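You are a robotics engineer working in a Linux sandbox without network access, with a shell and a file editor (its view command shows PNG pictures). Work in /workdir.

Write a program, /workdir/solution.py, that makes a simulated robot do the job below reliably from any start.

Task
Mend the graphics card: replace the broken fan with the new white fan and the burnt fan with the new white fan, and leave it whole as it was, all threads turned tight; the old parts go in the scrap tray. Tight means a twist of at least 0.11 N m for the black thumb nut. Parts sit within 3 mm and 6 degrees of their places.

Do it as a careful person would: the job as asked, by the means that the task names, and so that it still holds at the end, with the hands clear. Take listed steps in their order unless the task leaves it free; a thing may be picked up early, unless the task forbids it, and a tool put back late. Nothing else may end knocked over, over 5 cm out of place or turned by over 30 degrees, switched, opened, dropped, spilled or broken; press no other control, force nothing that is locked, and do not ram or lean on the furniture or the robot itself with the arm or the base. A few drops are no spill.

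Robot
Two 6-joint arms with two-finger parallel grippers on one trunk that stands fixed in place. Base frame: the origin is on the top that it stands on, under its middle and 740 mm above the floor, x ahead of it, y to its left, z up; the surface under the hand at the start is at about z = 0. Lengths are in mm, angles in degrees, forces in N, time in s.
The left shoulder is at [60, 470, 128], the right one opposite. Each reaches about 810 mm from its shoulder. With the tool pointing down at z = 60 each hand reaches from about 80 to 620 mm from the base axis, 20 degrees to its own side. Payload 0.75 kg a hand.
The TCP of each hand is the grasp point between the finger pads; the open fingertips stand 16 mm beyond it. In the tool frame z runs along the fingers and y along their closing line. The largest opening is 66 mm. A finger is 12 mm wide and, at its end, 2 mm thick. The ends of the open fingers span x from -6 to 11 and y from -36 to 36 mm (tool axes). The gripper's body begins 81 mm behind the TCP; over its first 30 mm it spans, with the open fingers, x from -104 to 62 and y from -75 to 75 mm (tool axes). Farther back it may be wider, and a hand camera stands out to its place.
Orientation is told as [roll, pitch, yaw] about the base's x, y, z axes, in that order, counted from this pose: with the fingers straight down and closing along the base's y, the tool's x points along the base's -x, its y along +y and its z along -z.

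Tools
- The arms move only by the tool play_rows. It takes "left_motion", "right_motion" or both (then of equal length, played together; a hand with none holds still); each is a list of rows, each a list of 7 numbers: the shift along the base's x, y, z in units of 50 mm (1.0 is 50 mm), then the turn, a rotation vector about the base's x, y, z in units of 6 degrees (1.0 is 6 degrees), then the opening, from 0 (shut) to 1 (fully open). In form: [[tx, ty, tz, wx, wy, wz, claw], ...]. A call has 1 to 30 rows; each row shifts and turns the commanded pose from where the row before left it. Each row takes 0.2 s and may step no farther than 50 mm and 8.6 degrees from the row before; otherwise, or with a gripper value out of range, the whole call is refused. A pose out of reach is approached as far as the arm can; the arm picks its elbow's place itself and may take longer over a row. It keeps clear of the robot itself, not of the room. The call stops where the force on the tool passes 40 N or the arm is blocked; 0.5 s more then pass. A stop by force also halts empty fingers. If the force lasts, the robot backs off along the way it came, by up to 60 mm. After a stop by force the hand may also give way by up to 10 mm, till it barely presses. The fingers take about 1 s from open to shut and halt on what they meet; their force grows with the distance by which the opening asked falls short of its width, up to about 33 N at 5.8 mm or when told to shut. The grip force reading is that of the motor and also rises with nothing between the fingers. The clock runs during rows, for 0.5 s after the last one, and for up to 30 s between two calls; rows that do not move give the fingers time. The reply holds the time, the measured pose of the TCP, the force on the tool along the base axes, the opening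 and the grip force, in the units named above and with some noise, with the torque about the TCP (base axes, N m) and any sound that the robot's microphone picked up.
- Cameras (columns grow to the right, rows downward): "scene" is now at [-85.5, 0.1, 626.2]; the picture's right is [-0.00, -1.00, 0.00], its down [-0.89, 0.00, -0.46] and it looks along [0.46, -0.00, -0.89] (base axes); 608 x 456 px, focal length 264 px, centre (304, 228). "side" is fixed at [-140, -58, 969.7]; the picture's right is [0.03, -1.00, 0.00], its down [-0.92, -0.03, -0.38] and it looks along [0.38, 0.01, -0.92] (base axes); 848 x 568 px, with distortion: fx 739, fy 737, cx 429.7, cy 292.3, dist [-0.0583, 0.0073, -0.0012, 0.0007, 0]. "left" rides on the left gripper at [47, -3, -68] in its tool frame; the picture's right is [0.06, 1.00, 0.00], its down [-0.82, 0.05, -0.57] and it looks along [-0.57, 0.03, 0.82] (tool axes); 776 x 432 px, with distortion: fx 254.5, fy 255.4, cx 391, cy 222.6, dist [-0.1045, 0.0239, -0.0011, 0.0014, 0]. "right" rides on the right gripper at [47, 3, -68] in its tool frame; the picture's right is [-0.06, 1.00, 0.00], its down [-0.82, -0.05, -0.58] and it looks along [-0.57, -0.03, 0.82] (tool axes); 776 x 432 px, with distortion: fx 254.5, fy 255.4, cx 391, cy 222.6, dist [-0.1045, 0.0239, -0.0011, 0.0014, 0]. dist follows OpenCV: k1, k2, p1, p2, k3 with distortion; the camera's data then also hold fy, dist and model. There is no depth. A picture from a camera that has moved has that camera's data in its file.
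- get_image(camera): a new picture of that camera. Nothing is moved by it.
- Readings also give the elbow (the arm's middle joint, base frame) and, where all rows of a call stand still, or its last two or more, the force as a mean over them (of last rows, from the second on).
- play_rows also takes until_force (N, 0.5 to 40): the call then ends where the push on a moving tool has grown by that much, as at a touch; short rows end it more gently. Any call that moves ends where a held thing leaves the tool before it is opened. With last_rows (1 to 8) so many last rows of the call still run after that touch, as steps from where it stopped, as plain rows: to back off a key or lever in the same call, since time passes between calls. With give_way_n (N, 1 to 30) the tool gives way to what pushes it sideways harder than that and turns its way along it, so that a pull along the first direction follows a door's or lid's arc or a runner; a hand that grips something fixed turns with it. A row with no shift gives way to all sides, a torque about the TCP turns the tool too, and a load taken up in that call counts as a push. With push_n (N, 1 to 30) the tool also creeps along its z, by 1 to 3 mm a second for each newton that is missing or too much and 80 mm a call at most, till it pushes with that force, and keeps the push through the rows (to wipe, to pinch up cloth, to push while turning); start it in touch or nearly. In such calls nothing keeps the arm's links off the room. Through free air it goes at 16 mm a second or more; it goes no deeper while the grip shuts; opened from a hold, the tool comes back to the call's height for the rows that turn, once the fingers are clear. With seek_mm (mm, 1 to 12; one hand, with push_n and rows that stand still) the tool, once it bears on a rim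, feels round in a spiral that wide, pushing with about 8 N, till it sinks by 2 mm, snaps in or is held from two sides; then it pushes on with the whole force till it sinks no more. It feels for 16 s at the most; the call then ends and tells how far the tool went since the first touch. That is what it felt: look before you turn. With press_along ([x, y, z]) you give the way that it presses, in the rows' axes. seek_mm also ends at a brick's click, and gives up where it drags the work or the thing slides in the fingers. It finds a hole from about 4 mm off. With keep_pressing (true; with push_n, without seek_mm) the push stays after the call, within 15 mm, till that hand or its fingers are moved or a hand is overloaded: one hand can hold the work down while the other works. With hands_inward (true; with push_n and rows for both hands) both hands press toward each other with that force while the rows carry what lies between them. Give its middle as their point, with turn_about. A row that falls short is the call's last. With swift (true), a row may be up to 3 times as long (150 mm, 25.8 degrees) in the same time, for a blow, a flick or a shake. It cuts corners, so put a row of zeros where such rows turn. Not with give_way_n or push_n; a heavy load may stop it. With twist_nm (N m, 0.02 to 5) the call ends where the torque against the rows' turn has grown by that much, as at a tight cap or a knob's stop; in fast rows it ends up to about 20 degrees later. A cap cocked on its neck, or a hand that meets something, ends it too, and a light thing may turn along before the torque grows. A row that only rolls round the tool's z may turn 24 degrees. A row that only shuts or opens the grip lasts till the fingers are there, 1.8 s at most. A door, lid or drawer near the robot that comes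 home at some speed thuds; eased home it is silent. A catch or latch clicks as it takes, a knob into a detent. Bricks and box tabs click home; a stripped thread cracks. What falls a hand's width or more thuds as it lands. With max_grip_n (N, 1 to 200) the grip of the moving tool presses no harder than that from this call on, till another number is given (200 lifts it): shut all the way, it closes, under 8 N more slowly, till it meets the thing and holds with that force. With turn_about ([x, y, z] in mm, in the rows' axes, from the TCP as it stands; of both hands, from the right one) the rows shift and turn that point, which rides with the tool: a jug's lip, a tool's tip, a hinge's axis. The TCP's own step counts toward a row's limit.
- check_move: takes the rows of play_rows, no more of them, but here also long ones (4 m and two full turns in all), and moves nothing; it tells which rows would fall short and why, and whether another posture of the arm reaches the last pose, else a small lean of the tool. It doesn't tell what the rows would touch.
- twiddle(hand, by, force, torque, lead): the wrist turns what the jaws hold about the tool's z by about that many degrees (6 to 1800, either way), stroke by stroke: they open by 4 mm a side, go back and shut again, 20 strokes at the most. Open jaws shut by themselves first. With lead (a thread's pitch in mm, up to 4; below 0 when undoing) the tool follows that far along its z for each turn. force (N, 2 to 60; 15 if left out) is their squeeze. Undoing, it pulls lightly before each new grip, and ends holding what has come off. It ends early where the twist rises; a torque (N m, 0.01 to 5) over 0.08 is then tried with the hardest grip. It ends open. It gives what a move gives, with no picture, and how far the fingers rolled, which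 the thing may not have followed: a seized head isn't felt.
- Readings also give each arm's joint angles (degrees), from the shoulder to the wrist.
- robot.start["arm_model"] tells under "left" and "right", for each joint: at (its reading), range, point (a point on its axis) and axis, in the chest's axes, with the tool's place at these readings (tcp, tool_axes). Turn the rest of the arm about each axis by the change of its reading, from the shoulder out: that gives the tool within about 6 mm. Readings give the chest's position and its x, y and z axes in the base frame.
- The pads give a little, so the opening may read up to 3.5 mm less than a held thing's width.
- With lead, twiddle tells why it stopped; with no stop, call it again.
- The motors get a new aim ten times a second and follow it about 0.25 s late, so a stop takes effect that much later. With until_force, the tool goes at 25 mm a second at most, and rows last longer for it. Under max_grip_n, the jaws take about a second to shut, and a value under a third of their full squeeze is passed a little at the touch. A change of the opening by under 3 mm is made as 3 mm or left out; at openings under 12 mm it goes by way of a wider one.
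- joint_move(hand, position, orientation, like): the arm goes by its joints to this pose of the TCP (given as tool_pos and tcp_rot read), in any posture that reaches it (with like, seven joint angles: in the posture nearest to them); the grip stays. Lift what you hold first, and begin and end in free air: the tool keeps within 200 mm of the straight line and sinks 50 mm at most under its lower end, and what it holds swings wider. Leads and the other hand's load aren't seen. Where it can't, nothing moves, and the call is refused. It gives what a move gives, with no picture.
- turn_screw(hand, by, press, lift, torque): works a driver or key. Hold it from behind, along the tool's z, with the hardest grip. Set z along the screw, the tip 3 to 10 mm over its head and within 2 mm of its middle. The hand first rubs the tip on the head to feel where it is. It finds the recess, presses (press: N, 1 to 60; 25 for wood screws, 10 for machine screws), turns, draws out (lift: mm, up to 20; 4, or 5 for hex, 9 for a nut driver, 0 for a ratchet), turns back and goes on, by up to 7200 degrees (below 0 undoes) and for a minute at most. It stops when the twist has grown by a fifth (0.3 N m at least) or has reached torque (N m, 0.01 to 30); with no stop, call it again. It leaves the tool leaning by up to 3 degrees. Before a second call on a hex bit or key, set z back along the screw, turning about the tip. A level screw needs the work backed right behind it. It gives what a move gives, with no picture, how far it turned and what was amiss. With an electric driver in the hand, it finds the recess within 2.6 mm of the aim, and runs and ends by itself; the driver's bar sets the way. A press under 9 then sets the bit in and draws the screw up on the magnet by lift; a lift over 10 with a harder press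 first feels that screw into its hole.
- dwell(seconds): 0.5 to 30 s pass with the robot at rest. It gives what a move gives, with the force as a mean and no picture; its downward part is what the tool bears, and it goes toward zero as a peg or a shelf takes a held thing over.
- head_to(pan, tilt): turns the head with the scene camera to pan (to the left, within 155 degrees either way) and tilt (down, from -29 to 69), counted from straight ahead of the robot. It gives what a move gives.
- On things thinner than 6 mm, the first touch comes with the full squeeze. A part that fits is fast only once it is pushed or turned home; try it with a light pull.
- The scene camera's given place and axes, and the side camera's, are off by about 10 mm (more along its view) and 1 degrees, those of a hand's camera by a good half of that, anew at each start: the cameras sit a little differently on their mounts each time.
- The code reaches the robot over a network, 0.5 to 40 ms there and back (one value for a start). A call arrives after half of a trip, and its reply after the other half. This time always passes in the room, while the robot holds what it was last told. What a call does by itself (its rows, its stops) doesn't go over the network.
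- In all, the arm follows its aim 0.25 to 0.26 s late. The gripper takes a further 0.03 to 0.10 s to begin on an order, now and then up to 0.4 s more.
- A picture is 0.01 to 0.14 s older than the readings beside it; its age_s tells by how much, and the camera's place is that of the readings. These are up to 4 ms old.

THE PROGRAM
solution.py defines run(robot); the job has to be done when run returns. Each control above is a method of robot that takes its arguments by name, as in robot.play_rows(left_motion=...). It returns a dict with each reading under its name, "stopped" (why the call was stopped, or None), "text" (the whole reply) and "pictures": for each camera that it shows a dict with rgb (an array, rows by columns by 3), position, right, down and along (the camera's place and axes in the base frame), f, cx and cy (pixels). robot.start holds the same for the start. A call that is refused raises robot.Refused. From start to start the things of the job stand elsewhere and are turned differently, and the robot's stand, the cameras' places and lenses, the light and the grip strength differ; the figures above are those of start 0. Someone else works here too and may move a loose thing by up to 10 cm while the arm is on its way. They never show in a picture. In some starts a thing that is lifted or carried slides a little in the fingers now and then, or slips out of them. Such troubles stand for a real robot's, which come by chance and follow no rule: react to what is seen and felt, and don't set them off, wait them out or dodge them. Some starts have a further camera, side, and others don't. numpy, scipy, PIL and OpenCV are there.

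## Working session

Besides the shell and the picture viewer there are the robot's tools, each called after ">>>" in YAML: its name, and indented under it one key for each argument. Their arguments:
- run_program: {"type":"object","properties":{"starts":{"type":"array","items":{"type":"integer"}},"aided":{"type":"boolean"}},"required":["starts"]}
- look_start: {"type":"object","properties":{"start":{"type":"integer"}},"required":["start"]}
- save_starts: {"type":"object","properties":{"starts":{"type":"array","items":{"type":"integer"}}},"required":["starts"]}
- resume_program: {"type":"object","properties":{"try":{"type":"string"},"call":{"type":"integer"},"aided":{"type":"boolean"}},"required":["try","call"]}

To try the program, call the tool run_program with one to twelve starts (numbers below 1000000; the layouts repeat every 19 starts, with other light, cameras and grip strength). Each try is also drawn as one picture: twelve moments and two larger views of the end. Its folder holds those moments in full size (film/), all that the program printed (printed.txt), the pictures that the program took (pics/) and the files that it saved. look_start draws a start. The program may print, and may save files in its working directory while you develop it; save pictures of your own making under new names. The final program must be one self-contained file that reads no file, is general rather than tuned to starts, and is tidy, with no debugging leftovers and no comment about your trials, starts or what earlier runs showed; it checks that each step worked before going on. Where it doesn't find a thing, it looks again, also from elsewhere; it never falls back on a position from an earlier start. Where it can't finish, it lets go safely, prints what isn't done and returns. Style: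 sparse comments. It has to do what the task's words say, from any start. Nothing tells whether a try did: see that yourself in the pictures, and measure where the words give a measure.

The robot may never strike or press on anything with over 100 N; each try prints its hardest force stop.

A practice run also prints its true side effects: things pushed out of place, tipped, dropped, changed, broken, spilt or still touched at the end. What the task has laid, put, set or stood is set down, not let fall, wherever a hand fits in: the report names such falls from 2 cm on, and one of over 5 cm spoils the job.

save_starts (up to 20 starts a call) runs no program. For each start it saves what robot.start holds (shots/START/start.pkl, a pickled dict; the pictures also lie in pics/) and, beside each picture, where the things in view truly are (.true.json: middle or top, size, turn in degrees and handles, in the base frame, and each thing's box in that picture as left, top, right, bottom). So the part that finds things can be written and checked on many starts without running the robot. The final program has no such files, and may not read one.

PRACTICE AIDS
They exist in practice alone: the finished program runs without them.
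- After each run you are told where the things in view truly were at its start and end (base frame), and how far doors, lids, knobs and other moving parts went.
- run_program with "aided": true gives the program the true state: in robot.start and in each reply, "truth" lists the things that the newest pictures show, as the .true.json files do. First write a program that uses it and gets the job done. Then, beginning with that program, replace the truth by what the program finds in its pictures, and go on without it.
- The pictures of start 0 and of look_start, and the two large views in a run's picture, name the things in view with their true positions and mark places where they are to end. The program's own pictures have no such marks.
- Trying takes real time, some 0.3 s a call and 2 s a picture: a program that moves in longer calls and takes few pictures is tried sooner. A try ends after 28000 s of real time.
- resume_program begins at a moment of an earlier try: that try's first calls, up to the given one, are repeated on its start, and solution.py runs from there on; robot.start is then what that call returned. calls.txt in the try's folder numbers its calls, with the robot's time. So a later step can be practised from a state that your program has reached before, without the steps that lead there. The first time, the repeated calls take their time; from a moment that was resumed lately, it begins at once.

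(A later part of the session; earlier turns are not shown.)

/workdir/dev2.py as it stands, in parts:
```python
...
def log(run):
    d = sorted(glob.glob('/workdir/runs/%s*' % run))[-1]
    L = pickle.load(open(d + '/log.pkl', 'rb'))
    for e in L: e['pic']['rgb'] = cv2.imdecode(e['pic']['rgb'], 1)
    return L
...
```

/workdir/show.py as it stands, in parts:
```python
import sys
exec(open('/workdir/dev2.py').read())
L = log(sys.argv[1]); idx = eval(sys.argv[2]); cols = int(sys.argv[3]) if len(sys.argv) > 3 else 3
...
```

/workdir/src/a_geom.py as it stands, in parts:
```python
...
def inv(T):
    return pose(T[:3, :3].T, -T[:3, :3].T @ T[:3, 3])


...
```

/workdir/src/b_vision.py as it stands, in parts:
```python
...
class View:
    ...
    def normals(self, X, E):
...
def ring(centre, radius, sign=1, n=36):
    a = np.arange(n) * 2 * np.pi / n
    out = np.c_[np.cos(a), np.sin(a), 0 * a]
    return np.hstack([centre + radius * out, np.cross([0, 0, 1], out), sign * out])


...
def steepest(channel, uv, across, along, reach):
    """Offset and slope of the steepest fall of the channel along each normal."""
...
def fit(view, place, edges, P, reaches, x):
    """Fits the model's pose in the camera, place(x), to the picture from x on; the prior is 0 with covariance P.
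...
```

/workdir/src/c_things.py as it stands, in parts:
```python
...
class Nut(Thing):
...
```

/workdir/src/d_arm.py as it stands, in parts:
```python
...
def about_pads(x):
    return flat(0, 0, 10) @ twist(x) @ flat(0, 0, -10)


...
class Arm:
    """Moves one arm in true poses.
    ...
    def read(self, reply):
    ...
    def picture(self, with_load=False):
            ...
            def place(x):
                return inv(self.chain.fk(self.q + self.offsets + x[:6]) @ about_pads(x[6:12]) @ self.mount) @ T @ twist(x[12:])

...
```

View /workdir/v/a.png

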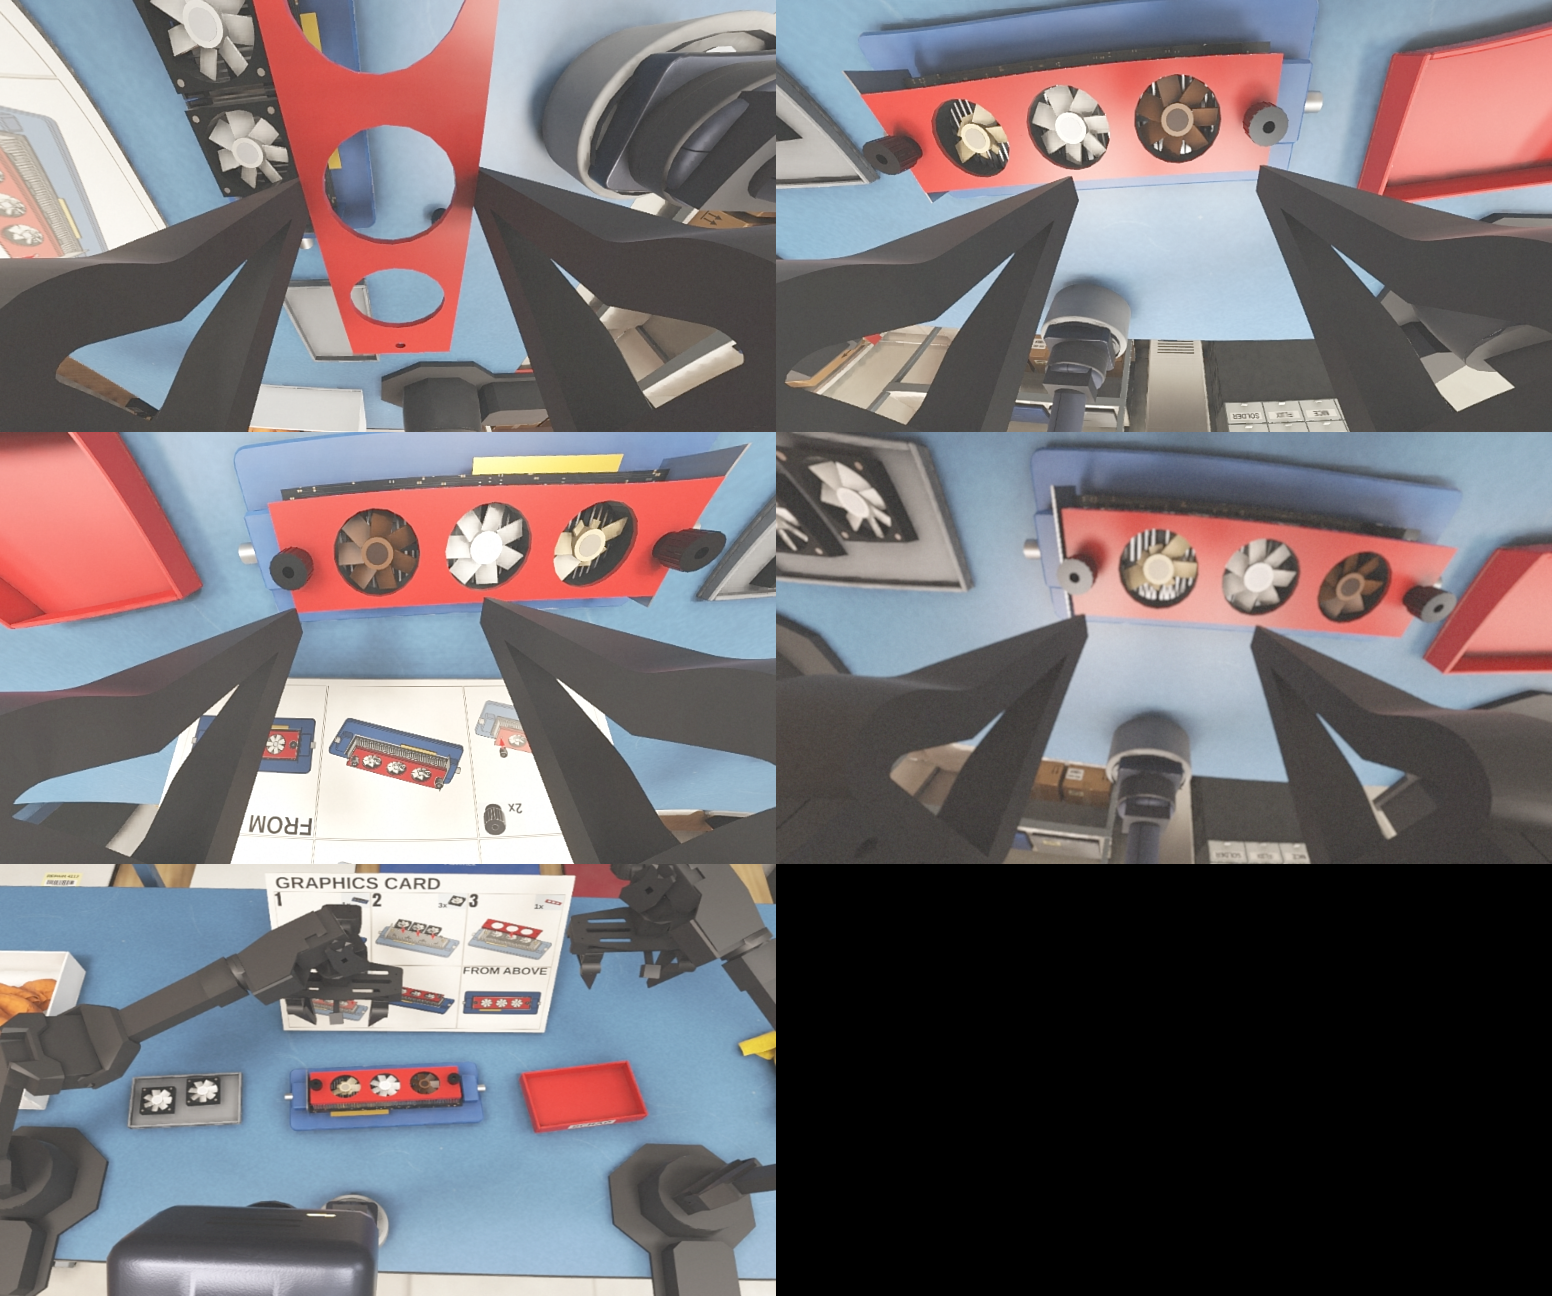

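View /workdir/runs/018_start0/film.png

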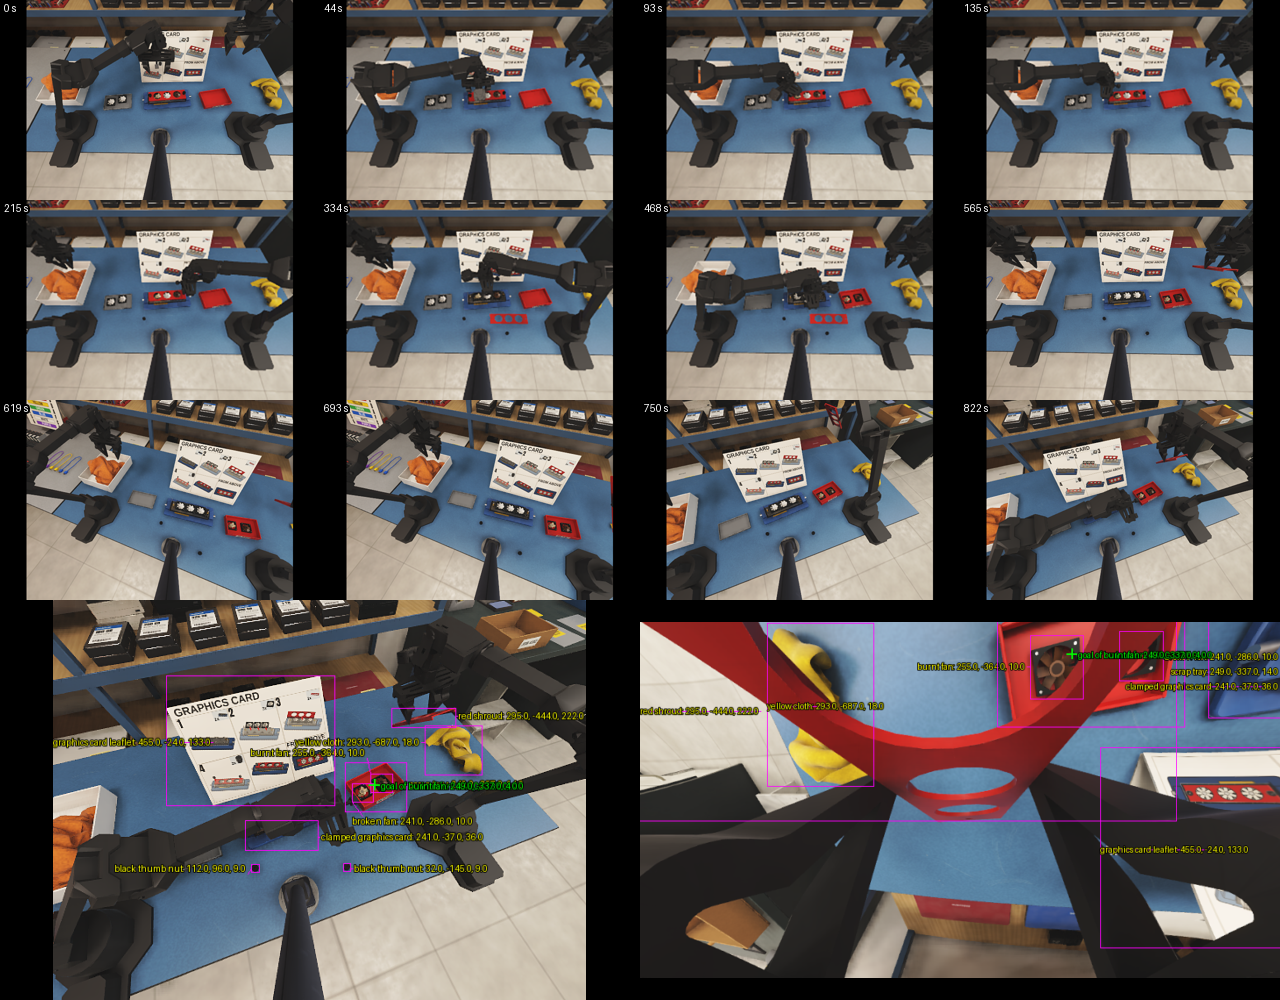

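```bash
cd /workdir && cat > t3.py <<'EOF'
exec(open('/workdir/dev2.py').read())
data=[log('017')[i] for i in (14,17)]+[log('018')[i] for i in (17,20)]
for rt,zr,rc in ((8.8,6,6.3),(8.8,6,7),(9,6,6.8),(8.8,5,6.8),(9,5,6.8),(9,4,6.8),(9,5,7.2)):
    def edges(view,X):
        rings = np.array([ring([0, 0, z], r) for r, z in ((rt, 18), (rt, zr), (rc, 0))])
        eye = inv(X)[:3, 3]
        out = ((rings[..., :2] - eye[:2]) * rings[..., 6:8]).sum(-1) / (eye[2] - rings[..., 2])
        return [(-view.rgb.max(2), rings[out.argmax(0), np.arange(rings.shape[1])])]
    print(rt,zr,rc)
    for e in data:
        a=Arm.__new__(Arm); a.mount=e['M']; a.width=e['w']; a.held=None; a.snap=lambda: View(e['pic'])
        v=a.picture(); place=lambda x: inv(e['M'])@about_pads(x)@e['hold']
        x,P,n,sh=fit(v,place,edges,np.diag(Nut.play)**2,(8,5,3,2),np.zeros(6))
        X=place(x); ch,E=edges(v,X)[0]; uv,ac,al=v.normals(X,E); d,sl=steepest(ch,uv,ac,al,2); ok=v.read(X,*E[None,:,:3].transpose(2,0,1))[1][0]
        print('  ',x[:3],n,round(sh,2),'rms',np.sqrt(np.mean(d[ok]**2)).round(2),d[ok].round(1))
EOF
python3 t3.py
```

```text
8.8 6 6.3
   [ 1.89 -0.11 -1.11] 17 0.89 rms 0.44 [-0.1  0.1 -0.   0.1 -0.1 -1.1 -0.7  0.2  0.2  0.2  0.2  0.1  0.2 -1.3  0.   0.1  0.1  0.2  0.1]
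   [ 1.26  0.02 -0.76] 18 0.9 rms 0.49 [ 0.1  0.   0.  -0.1  0.2 -0.  -0.5  0.1  0.8  1.2  1.2  0.9  0.2 -0.4 -0.1  0.1 -0.   0.  -0.   0. ]
   [ 1.33 -0.12 -1.61] 19 0.95 rms 0.37 [ 0.1  0.1  0.   0.  -0.1 -0.  -1.  -0.7  0.3  0.2  0.2  0.3  0.4  0.6 -0.5 -0.   0.2  0.1  0.1  0.2]
   [ 0.54 -0.02 -0.75] 18 0.9 rms 0.48 [ 0.1 -0.1  0.1 -0.   0.1 -0.  -0.6 -0.1  0.7  1.1  1.1  0.9  0.4 -0.5 -0.3  0.1  0.  -0.   0.   0. ]
8.8 6 7
   [ 0.43 -0.    0.62] 21 1.0 rms 0.13 [-0.3 -0.1 -0.2  0.  -0.1  0.2 -0.  -0.1  0.   0.1  0.1  0.1 -0.  -0.  -0.1 -0.3  0.1  0.1  0.1  0.  -0. ]
   [ 0.82 -0.02 -0.19] 20 1.0 rms 0.1 [ 0.1 -0.  -0.  -0.1  0.2  0.  -0.   0.1 -0.   0.   0.  -0.  -0.  -0.1  0.3  0.2 -0.   0.  -0.1 -0. ]
   [ 0.03 -0.11 -0.06] 21 1.0 rms 0.08 [-0.   0.  -0.   0.  -0.1  0.1 -0.2 -0.  -0.  -0.1 -0.   0.   0.   0.2  0.1  0.1 -0.   0.1 -0.  -0.   0. ]
   [-0.01 -0.07 -0.04] 20 1.0 rms 0.09 [-0.  -0.1  0.1 -0.   0.2  0.  -0.2 -0.1 -0.1 -0.   0.  -0.   0.1  0.   0.2  0.1  0.  -0.1 -0.1 -0.1]
9 6 6.8
   [ 0.6  -0.03  0.7 ] 19 1.0 rms 0.18 [-0.2 -0.  -0.1  0.  -0.1 -0.7  0.   0.   0.1  0.   0.1 -0.1 -0.  -0.1 -0.   0.1  0.1  0.1  0. ]
   [ 0.81 -0.02  0.13] 20 1.0 rms 0.29 [ 0.1 -0.   0.  -0.1  0.1 -0.1 -0.8 -0.2  0.2  0.2  0.2  0.1  0.2 -0.7 -0.5  0.1 -0.1  0.  -0.1  0. ]
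   [ 0.2  -0.11  0.02] 20 1.0 rms 0.18 [-0.   0.1 -0.  -0.  -0.1 -0.  -0.7  0.   0.  -0.1 -0.   0.   0.   0.2  0.2 -0.2  0.1  0.   0.   0.1]
   [ 0.06 -0.04  0.17] 20 1.0 rms 0.32 [ 0.1 -0.1  0.1 -0.1  0.  -0.1 -1.   0.  -0.   0.1  0.1  0.1  0.2 -0.8 -0.6  0.1  0.   0.  -0.   0. ]
8.8 5 6.8
   [ 0.84 -0.05  0.13] 18 0.9 rms 0.37 [-0.2 -0.  -0.1  0.1 -0.1  0.2 -1.  -0.5  0.1  0.1  0.1  0.1 -0.   0.  -1.2  0.1  0.1  0.1  0.1 -0. ]
   [ 0.71 -0.   -0.04] 20 1.0 rms 0.34 [ 0.1 -0.1 -0.  -0.1  0.2 -0.  -0.7 -0.2  0.4  0.6  0.7  0.5 -0.1 -0.5 -0.3  0.2  0.   0.  -0.1 -0. ]
   [ 0.36 -0.1  -0.45] 19 0.95 rms 0.3 [-0.   0.  -0.  -0.  -0.1  0.  -1.  -0.6  0.1  0.   0.1  0.1  0.1  0.3 -0.5 -0.   0.2  0.1  0.   0.1]
   [ 0.12 -0.02 -0.21] 19 0.95 rms 0.37 [ 0.  -0.1  0.1 -0.1  0.1 -0.  -1.  -0.5  0.2  0.3  0.3  0.3 -0.1 -0.8 -0.6  0.2  0.1 -0.  -0.  -0. ]
9 5 6.8
   [ 0.48 -0.02  0.83] 18 0.9 rms 0.55 [-0.2 -0.  -0.1  0.  -0.1 -1.4 -0.9 -0.2  0.2  0.1  0.2  0.  -0.5 -1.5 -0.   0.   0.   0.1  0. ]
   [ 0.22 -0.03  0.91] 19 0.95 rms 0.38 [ 0.1 -0.1 -0.1 -0.2  0.1 -0.2 -1.  -0.4  0.1  0.5  0.6  0.2 -0.3 -0.8 -0.6  0.2 -0.   0.  -0.1 -0. ]
   [ 0.04 -0.08  0.21] 18 0.9 rms 0.46 [-0.   0.1 -0.  -0.  -0.2 -0.  -1.5 -1.  -0.1  0.   0.1  0.2  0.2 -0.1 -0.9 -0.1  0.1  0.   0.   0.1]
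   [-0.43 -0.06  0.81] 19 0.95 rms 0.46 [ 0.  -0.1  0.  -0.1  0.  -0.1 -1.2 -0.8 -0.1  0.4  0.5  0.2 -0.3 -1.  -0.8  0.1  0.  -0.  -0.  -0. ]
9 4 6.8
   [-0.24  0.    1.7 ] 17 0.85 rms 0.61 [-0.3 -0.1 -0.2  0.  -0.1  0.2 -1.6 -1.  -0.4 -0.   0.2  0.1 -0.2 -0.8 -1.7 -0.   0.  -0.  -0.  -0.1]
   [-0.54 -0.04  1.91] 20 0.95 rms 0.39 [ 0.  -0.2 -0.1 -0.3  0.  -0.2 -1.  -0.5 -0.   0.3  0.4  0.2 -0.3 -0.7 -0.6 -0.6  0.3  0.1  0.  -0.1 -0.1]
   [-0.67 -0.05  1.06] 17 0.85 rms 0.54 [-0.1 -0.  -0.1 -0.1 -0.2 -0.  -1.7 -1.2 -0.4 -0.1  0.2  0.2  0.  -0.3 -1.1 -0.1  0.1  0.  -0.   0. ]
   [-1.23 -0.07  1.83] 20 0.95 rms 0.47 [-0.1 -0.2 -0.  -0.2 -0.  -0.1 -1.3 -0.8 -0.2  0.2  0.3  0.1 -0.2 -0.8 -0.8 -0.7  0.2  0.1 -0.  -0.1 -0.1]
9 5 7.2
   [-0.28  0.01  1.74] 20 1.0 rms 0.21 [-0.3 -0.1 -0.2  0.  -0.1  0.2 -0.8 -0.1 -0.   0.   0.   0.1 -0.1 -0.1 -0.3 -0.   0.   0.  -0.  -0.1]
   [ 0.04 -0.05  1.15] 20 1.0 rms 0.26 [ 0.1 -0.1 -0.1 -0.2  0.1 -0.1 -0.8 -0.2  0.   0.1  0.1  0.1  0.1 -0.6 -0.4  0.2 -0.  -0.  -0.1 -0. ]
   [-0.71 -0.07  1.1 ] 20 1.0 rms 0.19 [-0.1 -0.  -0.1 -0.  -0.1  0.  -0.8 -0.1 -0.  -0.1 -0.1 -0.  -0.1  0.1  0.  -0.1  0.1 -0.  -0.   0. ]
   [-0.75 -0.07  1.21] 20 1.0 rms 0.29 [-0.  -0.2  0.  -0.1  0.  -0.1 -1.  -0.1 -0.1  0.   0.1  0.   0.1 -0.6 -0.5  0.1  0.1 -0.  -0.  -0. ]
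```

```bash
cd /workdir && ls && wc -l src/*.py && cat src/a_geom.py src/b_vision.py
```

```text
base.py
build.py
cams10.pkl
core.py
dev.py
dev2.py
exp.py
fing.pkl
fing1.py
fing2.py
fing3.pkl
fing3.py
kin.py
ortho.py
pics
runs
sheet.py
shots
show.py
solution.py
src
start0
t1.py
t2.py
t3.py
v
vis.py
   93 src/a_geom.py
  176 src/b_vision.py
  157 src/c_things.py
  365 src/d_arm.py
  490 src/e_job.py
   56 src/y_dev.py
 1337 total
"""Mends the graphics card: nuts and shroud off, two fans swapped, shroud and nuts on again.

Lengths are in mm and angles in degrees. A thing's frame lies in the middle of its underside.
"""
import contextlib
import itertools

import cv2
import numpy as np
from scipy import linalg, ndimage
from scipy.spatial.transform import Rotation

DOWN = np.diag([-1., 1., -1.])
JOINTS = [0, 1, 3, 4, 5, 6]
TIP = 15.
HAND = 200.
REACH = 582.
TRAVEL_Z = 130.
SEATS = (-58, 0, 58)
STUDS = (-99, 99)
SEAT_Z, SHROUD_Z, NUT_Z, THREAD_Z = 48., 54., 63., 68.4


class Trouble(Exception):
    """A step did not work out."""


# ---------------------------------------------------------------- geometry

def rot(vector):
    return Rotation.from_rotvec(np.radians(vector)).as_matrix()


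def pose(R, p):
    T = np.eye(4)
    T[:3, :3], T[:3, 3] = R, p
    return T


def inv(T):
    return pose(T[:3, :3].T, -T[:3, :3].T @ T[:3, 3])


def apply(T, points):
    return np.asarray(points, float) @ T[:3, :3].T + T[:3, 3]


def twist(x):
    return pose(rot(x[3:]), x[:3])


def flat(x, y, z=0., yaw=0.):
    return twist([x, y, z, 0, 0, yaw])


def up(T, by):
    return flat(0, 0, by) @ T


def down(p, yaw=0., pitch=0.):
    return pose(rot([0, 0, yaw]) @ rot([0, pitch, 0]) @ DOWN, p)


def diff(A, B=np.eye(4)):
    turn = Rotation.from_matrix(A[:3, :3] @ B[:3, :3].T).as_rotvec()
    return np.r_[A[:3, 3] - B[:3, 3], np.degrees(turn)]


def heading(T):
    return np.degrees(np.arctan2(-T[0, 1], T[1, 1]))


def slant(T):
    return np.degrees(np.arccos(min(1., abs(T[2, 2]))))


def level(T):
    return flat(*T[:3, 3], heading(T))


def apart(A, B):
    return np.hypot(*(A - B)[:2, 3])


def wrap(angle, period=360.):
    return (angle + period / 2) % period - period / 2


def box(x, y, half_x, half_y):
    """Signed distance from a rectangle."""
    return np.maximum(abs(x) - half_x, abs(y) - half_y)


# ---------------------------------------------------------------- pictures

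def sample(image, uv, border=cv2.BORDER_REPLICATE):
    uv = np.clip(uv, -1e4, 1e4).astype(np.float32)
    return cv2.remap(image, uv[..., 0], uv[..., 1], cv2.INTER_LINEAR, borderMode=border)


def ramp(x, low, high):
    return np.clip((x - low) / (high - low), 0, 1)


def redness(rgb):
    r, g, b = np.moveaxis(rgb, -1, 0)
    return ramp((r - g - 1.5 * abs(g - b)) / (r + g + b + 30), .02, .12)


def blueness(rgb):
    return (rgb[..., 2] - rgb[..., 0]) / (rgb.sum(-1) + 30)


def brightness(rgb):
    return np.log(rgb.max(-1) + 15)


def dotness(rgb, step):
    """Small bright spots with dark all round: the screws in a fan's corners."""
    light = cv2.GaussianBlur(np.log(rgb.mean(-1) + 15), (0, 0), .5 / step)
    a = np.arange(-np.ceil(4 / step), np.ceil(4 / step) + 1) * step
    circle = abs(np.hypot(*np.meshgrid(a, a)) - 3.3) < step / 2
    return ramp(light - cv2.dilate(light, circle.astype(np.uint8)), 0, .25)


class View:
    def __init__(self, picture):
        self.rgb = np.asarray(picture['rgb'], np.float32)
        self.f = np.array([picture['f'], picture.get('fy', picture['f'])], float)
        self.c = np.array([picture['cx'], picture['cy']], float)
        self.dist = np.array(picture.get('dist', np.zeros(5)), float)
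        axes = np.array([picture['right'], picture['down'], picture['along']]).T
        self.T = pose(Rotation.from_matrix(axes).as_matrix(), picture['position'])
        self.free = np.ones(self.rgb.shape[:2], np.float32)

    def project(self, P):
        z = np.maximum(P[..., 2], 1e-3)
        x, y = P[..., 0] / z, P[..., 1] / z
        k1, k2, p1, p2, k3 = self.dist
        r2 = np.minimum(x * x + y * y, 9)
        d = 1 + r2 * (k1 + r2 * (k2 + r2 * k3))
        return self.c + self.f * np.stack([x * d + 2 * p1 * x * y + p2 * (r2 + 2 * x * x),
                                           y * d + p1 * (r2 + 2 * y * y) + 2 * p2 * x * y], -1)

    def read(self, X, x, y, z):
        """Colours at points of the frame X, and whether they are in sight."""
        P = apply(X, np.stack(np.broadcast_arrays(x, y, z), -1))
        uv = self.project(P)
        return sample(self.rgb, uv), (sample(self.free, uv, cv2.BORDER_CONSTANT) > .99) & (P[..., 2] > 10)

    def hide(self, outline):
        mask = np.zeros(self.free.shape, np.uint8)
        cv2.fillPoly(mask, [np.round(np.clip(outline, -3000, 3000)).astype(np.int32)], 1)
        self.free[cv2.dilate(mask, np.ones((7, 7), np.uint8)) > 0] = 0

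    def normals(self, X, E):
        P = apply(X, E[:, :3])
        uv = self.project(P)
        along = self.project(P + .2 * E[:, 3:6] @ X[:3, :3].T) - uv
        along /= np.linalg.norm(along, axis=1)[:, None] + 1e-9
        across = along[:, ::-1] * [1, -1]
        outward = self.project(P + .2 * E[:, 6:9] @ X[:3, :3].T) - uv
        return uv, across * np.where((across * outward).sum(1) < 0, -1, 1)[:, None], along


# Edge points are rows of place, direction and outward normal.

def line(a, b, normal, step=3.):
    a, b = np.array(a, float), np.array(b, float)
    length = np.linalg.norm(b - a)
    n = max(1, round(length / step))
    places = a + (np.arange(n)[:, None] + .5) / n * (b - a)
    return np.hstack([places, np.tile((b - a) / length, (n, 1)), np.tile(normal, (n, 1))])


def ring(centre, radius, sign=1, n=36):
    a = np.arange(n) * 2 * np.pi / n
    out = np.c_[np.cos(a), np.sin(a), 0 * a]
    return np.hstack([centre + radius * out, np.cross([0, 0, 1], out), sign * out])


def moved(T, E):
    return np.hstack([apply(T, E[:, :3]), E[:, 3:6] @ T[:3, :3].T, E[:, 6:] @ T[:3, :3].T])


def facing(X, E):
    return ((inv(X)[:3, 3] - E[:, :3]) * E[:, 6:]).sum(1)


def silhouette(X, half_x, half_y, top, corner):
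    """Outline of a box: its top edges, and its bottom edges on the sides that face the camera."""
    x, y = half_x - corner, half_y - corner
    E = np.vstack([line([-x, s * half_y, top], [x, s * half_y, top], [0, s, 0]) for s in (-1, 1)]
                  + [line([s * half_x, -y, top], [s * half_x, y, top], [s, 0, 0]) for s in (-1, 1)])
    E[facing(X, E) > 0, 2] = 0
    return E


def steepest(channel, uv, across, along, reach):
    """Offset and slope of the steepest fall of the channel along each normal."""
    d = np.arange(-reach - 1.5, reach + 1.51, .5)
    profile = sum(sample(channel, uv[:, None] + d[:, None] * across[:, None] + k * along[:, None]) for k in (-1, 0, 1))
    slope = -ndimage.gaussian_filter1d(profile, 1.5, axis=1, order=1, mode='nearest') * 2 / 3
    score = slope * np.exp(-.5 * (d / (reach + 1)) ** 2)
    score[:, 1:-1] *= (slope[:, 1:-1] >= slope[:, 2:]) & (slope[:, 1:-1] >= slope[:, :-2])
    k, i = np.arange(len(uv)), score[:, 2:-2].argmax(1) + 2
    a, b, c = slope[k, i - 1], slope[k, i], slope[k, i + 1]
    return d[i] + .25 * np.clip((a - c) / np.minimum(a - 2 * b + c, -1e-6), -1, 1), b * (score[k, i] > 0)


def fit(view, place, edges, P, reaches, x):
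    """Fits the model's pose in the camera, place(x), to the picture from x on; the prior is 0 with covariance P.

    Returns x, its covariance, the number of edge points found and their share of those in sight.
    """
    prior = np.linalg.inv(P)
    for reach in reaches:
        X = place(x)
        parts, in_sight = [], 0
        for channel, E in edges(view, X):
            uv, across, along = view.normals(X, E)
            seen = view.read(X, *E[None, :, :3].transpose(2, 0, 1))[1][0]
            d, slope = steepest(channel, uv, across, along, reach)
            parts.append(np.hstack([E[:, :3], uv + across * d[:, None], across])[seen & (slope > 2.5)])
            in_sight += seen.sum()
        points, found, across = np.hsplit(np.vstack(parts), [3, 5])
        if len(points) < 8:
            return x, P, 0, 0.

        def residual(x):
            return ((view.project(apply(place(x), points)) - found) * across).sum(1)

        r = residual(x)
        J = np.array([(residual(x + d) - r) * 100 for d in np.eye(len(x)) * .01]).T
        dx = np.zeros(len(x))
        for scale in np.geomspace(max(reach / 2, .6), max(reach / 8, .5), 6):
            w = (1 + ((r + J @ dx) / scale) ** 2) ** -1.5 / max(.8, reach / 3) ** 2
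            H = J.T @ (w[:, None] * J) + prior
            dx = -np.linalg.solve(H, J.T @ (w * r) + prior @ x)
        x = x + dx
    good = int((abs(residual(x)) < 1).sum())
    return x, np.linalg.inv(H), good, good / in_sight


def match(view, X, pattern, span, turns, step):
    """Slides and turns a pattern in the frame X; returns its best places as (score, pose in that frame)."""
    top, radius, evidence, template = pattern
    k, n = int(np.ceil(radius / step)), int(span / step)
    grid = np.arange(-n - k, n + k + 1) * step
    rgb, seen = view.read(X, grid[:, None], grid, top)
    seen = seen.astype(np.float32)
    shown = evidence(rgb, step).astype(np.float32) * seen
    x, y = np.meshgrid(grid[n:-n], grid[n:-n], indexing='ij')
    scores = []
    for turn in np.radians(turns):
        weights = template(x * np.cos(turn) + y * np.sin(turn), y * np.cos(turn) - x * np.sin(turn))
        score = 0
        for sign in (1, -1):
            mask = (weights * sign > 0).astype(np.float32)
            if mask.any():
                total, share = (cv2.matchTemplate(m, mask / mask.sum(), cv2.TM_CCORR) for m in (shown, seen))
                score = score + np.where(share > .25, sign * total / np.maximum(share, .25), -9) - .15 * (1 - share)
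        scores.append(score)
    best, turn = np.max(scores, 0), np.asarray(turns)[np.argmax(scores, 0)]
    peaks = np.argwhere((best == ndimage.maximum_filter(best, k | 1)) & (best > 0))
    found = [(best[i, j], flat((i - n) * step, (j - n) * step, 0, turn[i, j])) for i, j in peaks]
    return sorted(found, key=lambda item: -item[0])
```

```bash
cd /workdir && cat src/c_things.py
```

```text
# ---------------------------------------------------------------- the things

def band(distance, inner, outer):
    """Template: 1 inside a shape and -1 in a band round it."""
    return 1. * (distance < 0) - ((distance > inner) & (distance < outer))


def screw_edges(view, fans):
    E = np.vstack([ring([x, y, 12], 1.9, 1, 10) for x in (-20.5, 20.5) for y in (-20.5, 20.5)])
    return view.rgb.mean(2), np.vstack([moved(T, E) for T in fans])


def screw_template(x, y):
    return 1. * (np.hypot(abs(x) - 20.5, abs(y) - 20.5) < 1.2)


class Thing:
    """near and far: patterns for a hand's camera and the head's, as (height, radius, evidence, template)."""
    period, step, turn_step, turn_limit = 180, 2., 2, 25
    spread = (20, 20, 1.5, .3, .3, 10)
    reaches = (12, 8, 5, 3, 2)
    least = 50
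    play, reaches_held, least_held = (3, .5, 3, .7, 5, .7), (10, 6, 3, 2), 40
    pad, room = 3, 14

    def __init__(self, name, T=None, seat=None):
        self.name, self.T, self.seat, self.fallen = name, T, seat, False

    @property
    def far(self):
        return self.near

    def turns(self, limit):
        n = int(min(limit, self.period / 2) / self.turn_step)
        return np.arange(-n, n + 1) * self.turn_step

    def grip(self, yaw, pitch=0):
        """The tool's pose in the thing's frame when it holds the thing."""
        return down([0, 0, self.grip_z + abs(pitch) / 25], yaw, pitch) @ flat(-self.pad, 0, -TIP)


class Shroud(Thing):
    size, width, grip_z = (108, 29, 9), 58, 1.8
    near = (9, 125, lambda rgb, step: redness(rgb),
            lambda x, y: band(np.maximum(box(x, y, 107, 28), 23 - np.hypot(np.minimum(abs(x), abs(abs(x) - 58)), y)), 3, 12))

    def edges(self, view, X):
        E = np.vstack([line([s * 108, a, 9], [s * 108, a + 13, 9], [s, 0, 0]) for s in (-1, 1) for a in (-25, 12)]
                      + [ring([x, 0, 9], 22, -1) for x in SEATS])
        sides = silhouette(X, 108, 29, 9, 4)
        red = view.rgb @ np.float32([1, -.5, -.5])
        return [(red, np.vstack([sides[sides[:, 7] != 0], E[facing(X, E) < 3]]))]


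class Card(Thing):
    """The card in its clamp, seen by its shroud or, when that is off, by the fans in their seats."""
    size = (145, 60, 81)
    spread = (20, 20, .1, .03, .03, 10)

    def __init__(self):
        super().__init__('graphics card')
        self.covered = True
        self.fans = {x: flat(x, 0, SEAT_Z) for x in SEATS}

    step = property(lambda self: 2. if self.covered else .8)
    turn_step = property(lambda self: 2 if self.covered else 1)
    reaches = property(lambda self: (16, 10, 6, 3, 2) if self.covered else (4, 3, 2, 2))
    least = property(lambda self: 50 if self.covered else 30)

    @property
    def near(self):
        if self.covered:
            return (NUT_Z,) + Shroud.near[1:]
        return SEAT_Z + 12, 86, dotness, lambda x, y: sum(screw_template(x - seat, y) for seat in self.fans)

    @property
    def far(self):
        if self.covered:
            return self.near
        return (SEAT_Z, 140, lambda rgb, step: ramp(-blueness(rgb), -.1, -.02) - redness(rgb),
                lambda x, y: band(box(x, y, 105, 26), 16, 30))

    def edges(self, view, X):
        if self.covered:
            lift = flat(0, 0, SHROUD_Z)
            return [(channel, moved(lift, E)) for channel, E in Shroud.edges(self, view, X @ lift)]
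        side = line([-2.4, 5, 60], [2.4, 5, 60], [0, 1, 0], 1.2)
        E = np.vstack([moved(flat(x, 0, 0, a), side) for x in STUDS for a in range(0, 360, 60)])
        brass = view.rgb @ np.float32([.5, .5, -1])
        return [screw_edges(view, self.fans.values()), (brass, E[facing(X, E) < 0])]


class Fan(Thing):
    size, width, grip_z = (25, 25, 12), 50, 3.5
    period, step, turn_step, turn_limit = 90, .7, 3, 45
    spread = (20, 20, 4, 1.5, 1.5, 10)
    reaches = (4, 3, 2, 2)
    least = 24
    reaches_held, least_held = (8, 5, 3, 2), 18
    near = (12, 32, dotness, screw_template)

    def __init__(self, name, new, seat=None):
        super().__init__(name, seat=seat)
        self.new = new

    @property
    def far(self):
        if self.new:
            return 12, 30, lambda rgb, step: np.log(rgb.min(-1) + 15) / 1.5, lambda x, y: band(np.hypot(x, y) - 13, 9, 14)
        return 8, 46, lambda rgb, step: -brightness(rgb), lambda x, y: band(np.hypot(x, y) - 27, 10, 18) * (np.hypot(x, y) > 12)

    def edges(self, view, X):
        return [screw_edges(view, [np.eye(4)])]


def around(view, X, radii, z):
    a = np.radians(np.arange(0, 360, 5.))
    r = np.array(radii, float)[:, None]
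    return (a,) + view.read(X, r * np.cos(a), r * np.sin(a), z)


def hub_colour(view, X):
    return np.median(around(view, X, [7.5], 11.5)[1][0], 0)


def blade_phase(view, X):
    """Direction of one of the seven blades, in the fan's frame."""
    a, rgb, _ = around(view, X, [13, 15, 17, 19], 7)
    light = np.clip(rgb.mean(-1) / np.percentile(rgb.mean(-1), 50), 0, 1).mean(0)
    return np.degrees(np.angle((light * np.exp(7j * a)).sum())) / 7


class Nut(Thing):
    size, width, grip_z = (9, 9, 18), 18, 6.5
    period, step, pad, room = 0, 1., 0, 13
    turned = 0
    spread = (20, 20, 2, .05, .05, .05)
    reaches = (5, 3, 2, 2)
    least = 18
    play, reaches_held, least_held = (2, .3, 2, .3, .5, .3), (8, 5, 3, 2), 8
    near = (13, 22, lambda rgb, step: -brightness(rgb), lambda x, y: band(np.hypot(x, y) - 8, 6, 12))

    def edges(self, view, X):
        rings = np.array([ring([0, 0, z], r) for r, z in ((8.8, 18), (8.8, 6), (6.3, 0))])
        eye = inv(X)[:3, 3]
        out = ((rings[..., :2] - eye[:2]) * rings[..., 6:8]).sum(-1) / (eye[2] - rings[..., 2])
        return [(-view.rgb.max(2), rings[out.argmax(0), np.arange(rings.shape[1])])]


class Tray(Thing):
    size = (85, 55, 28)
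    near = (14, 122, lambda rgb, step: redness(rgb), lambda x, y: band(box(x, y, 82, 52), 8, 20))

    def edges(self, view, X):
        return [(view.rgb @ np.float32([1, -.5, -.5]), silhouette(X, *self.size, 8))]
```

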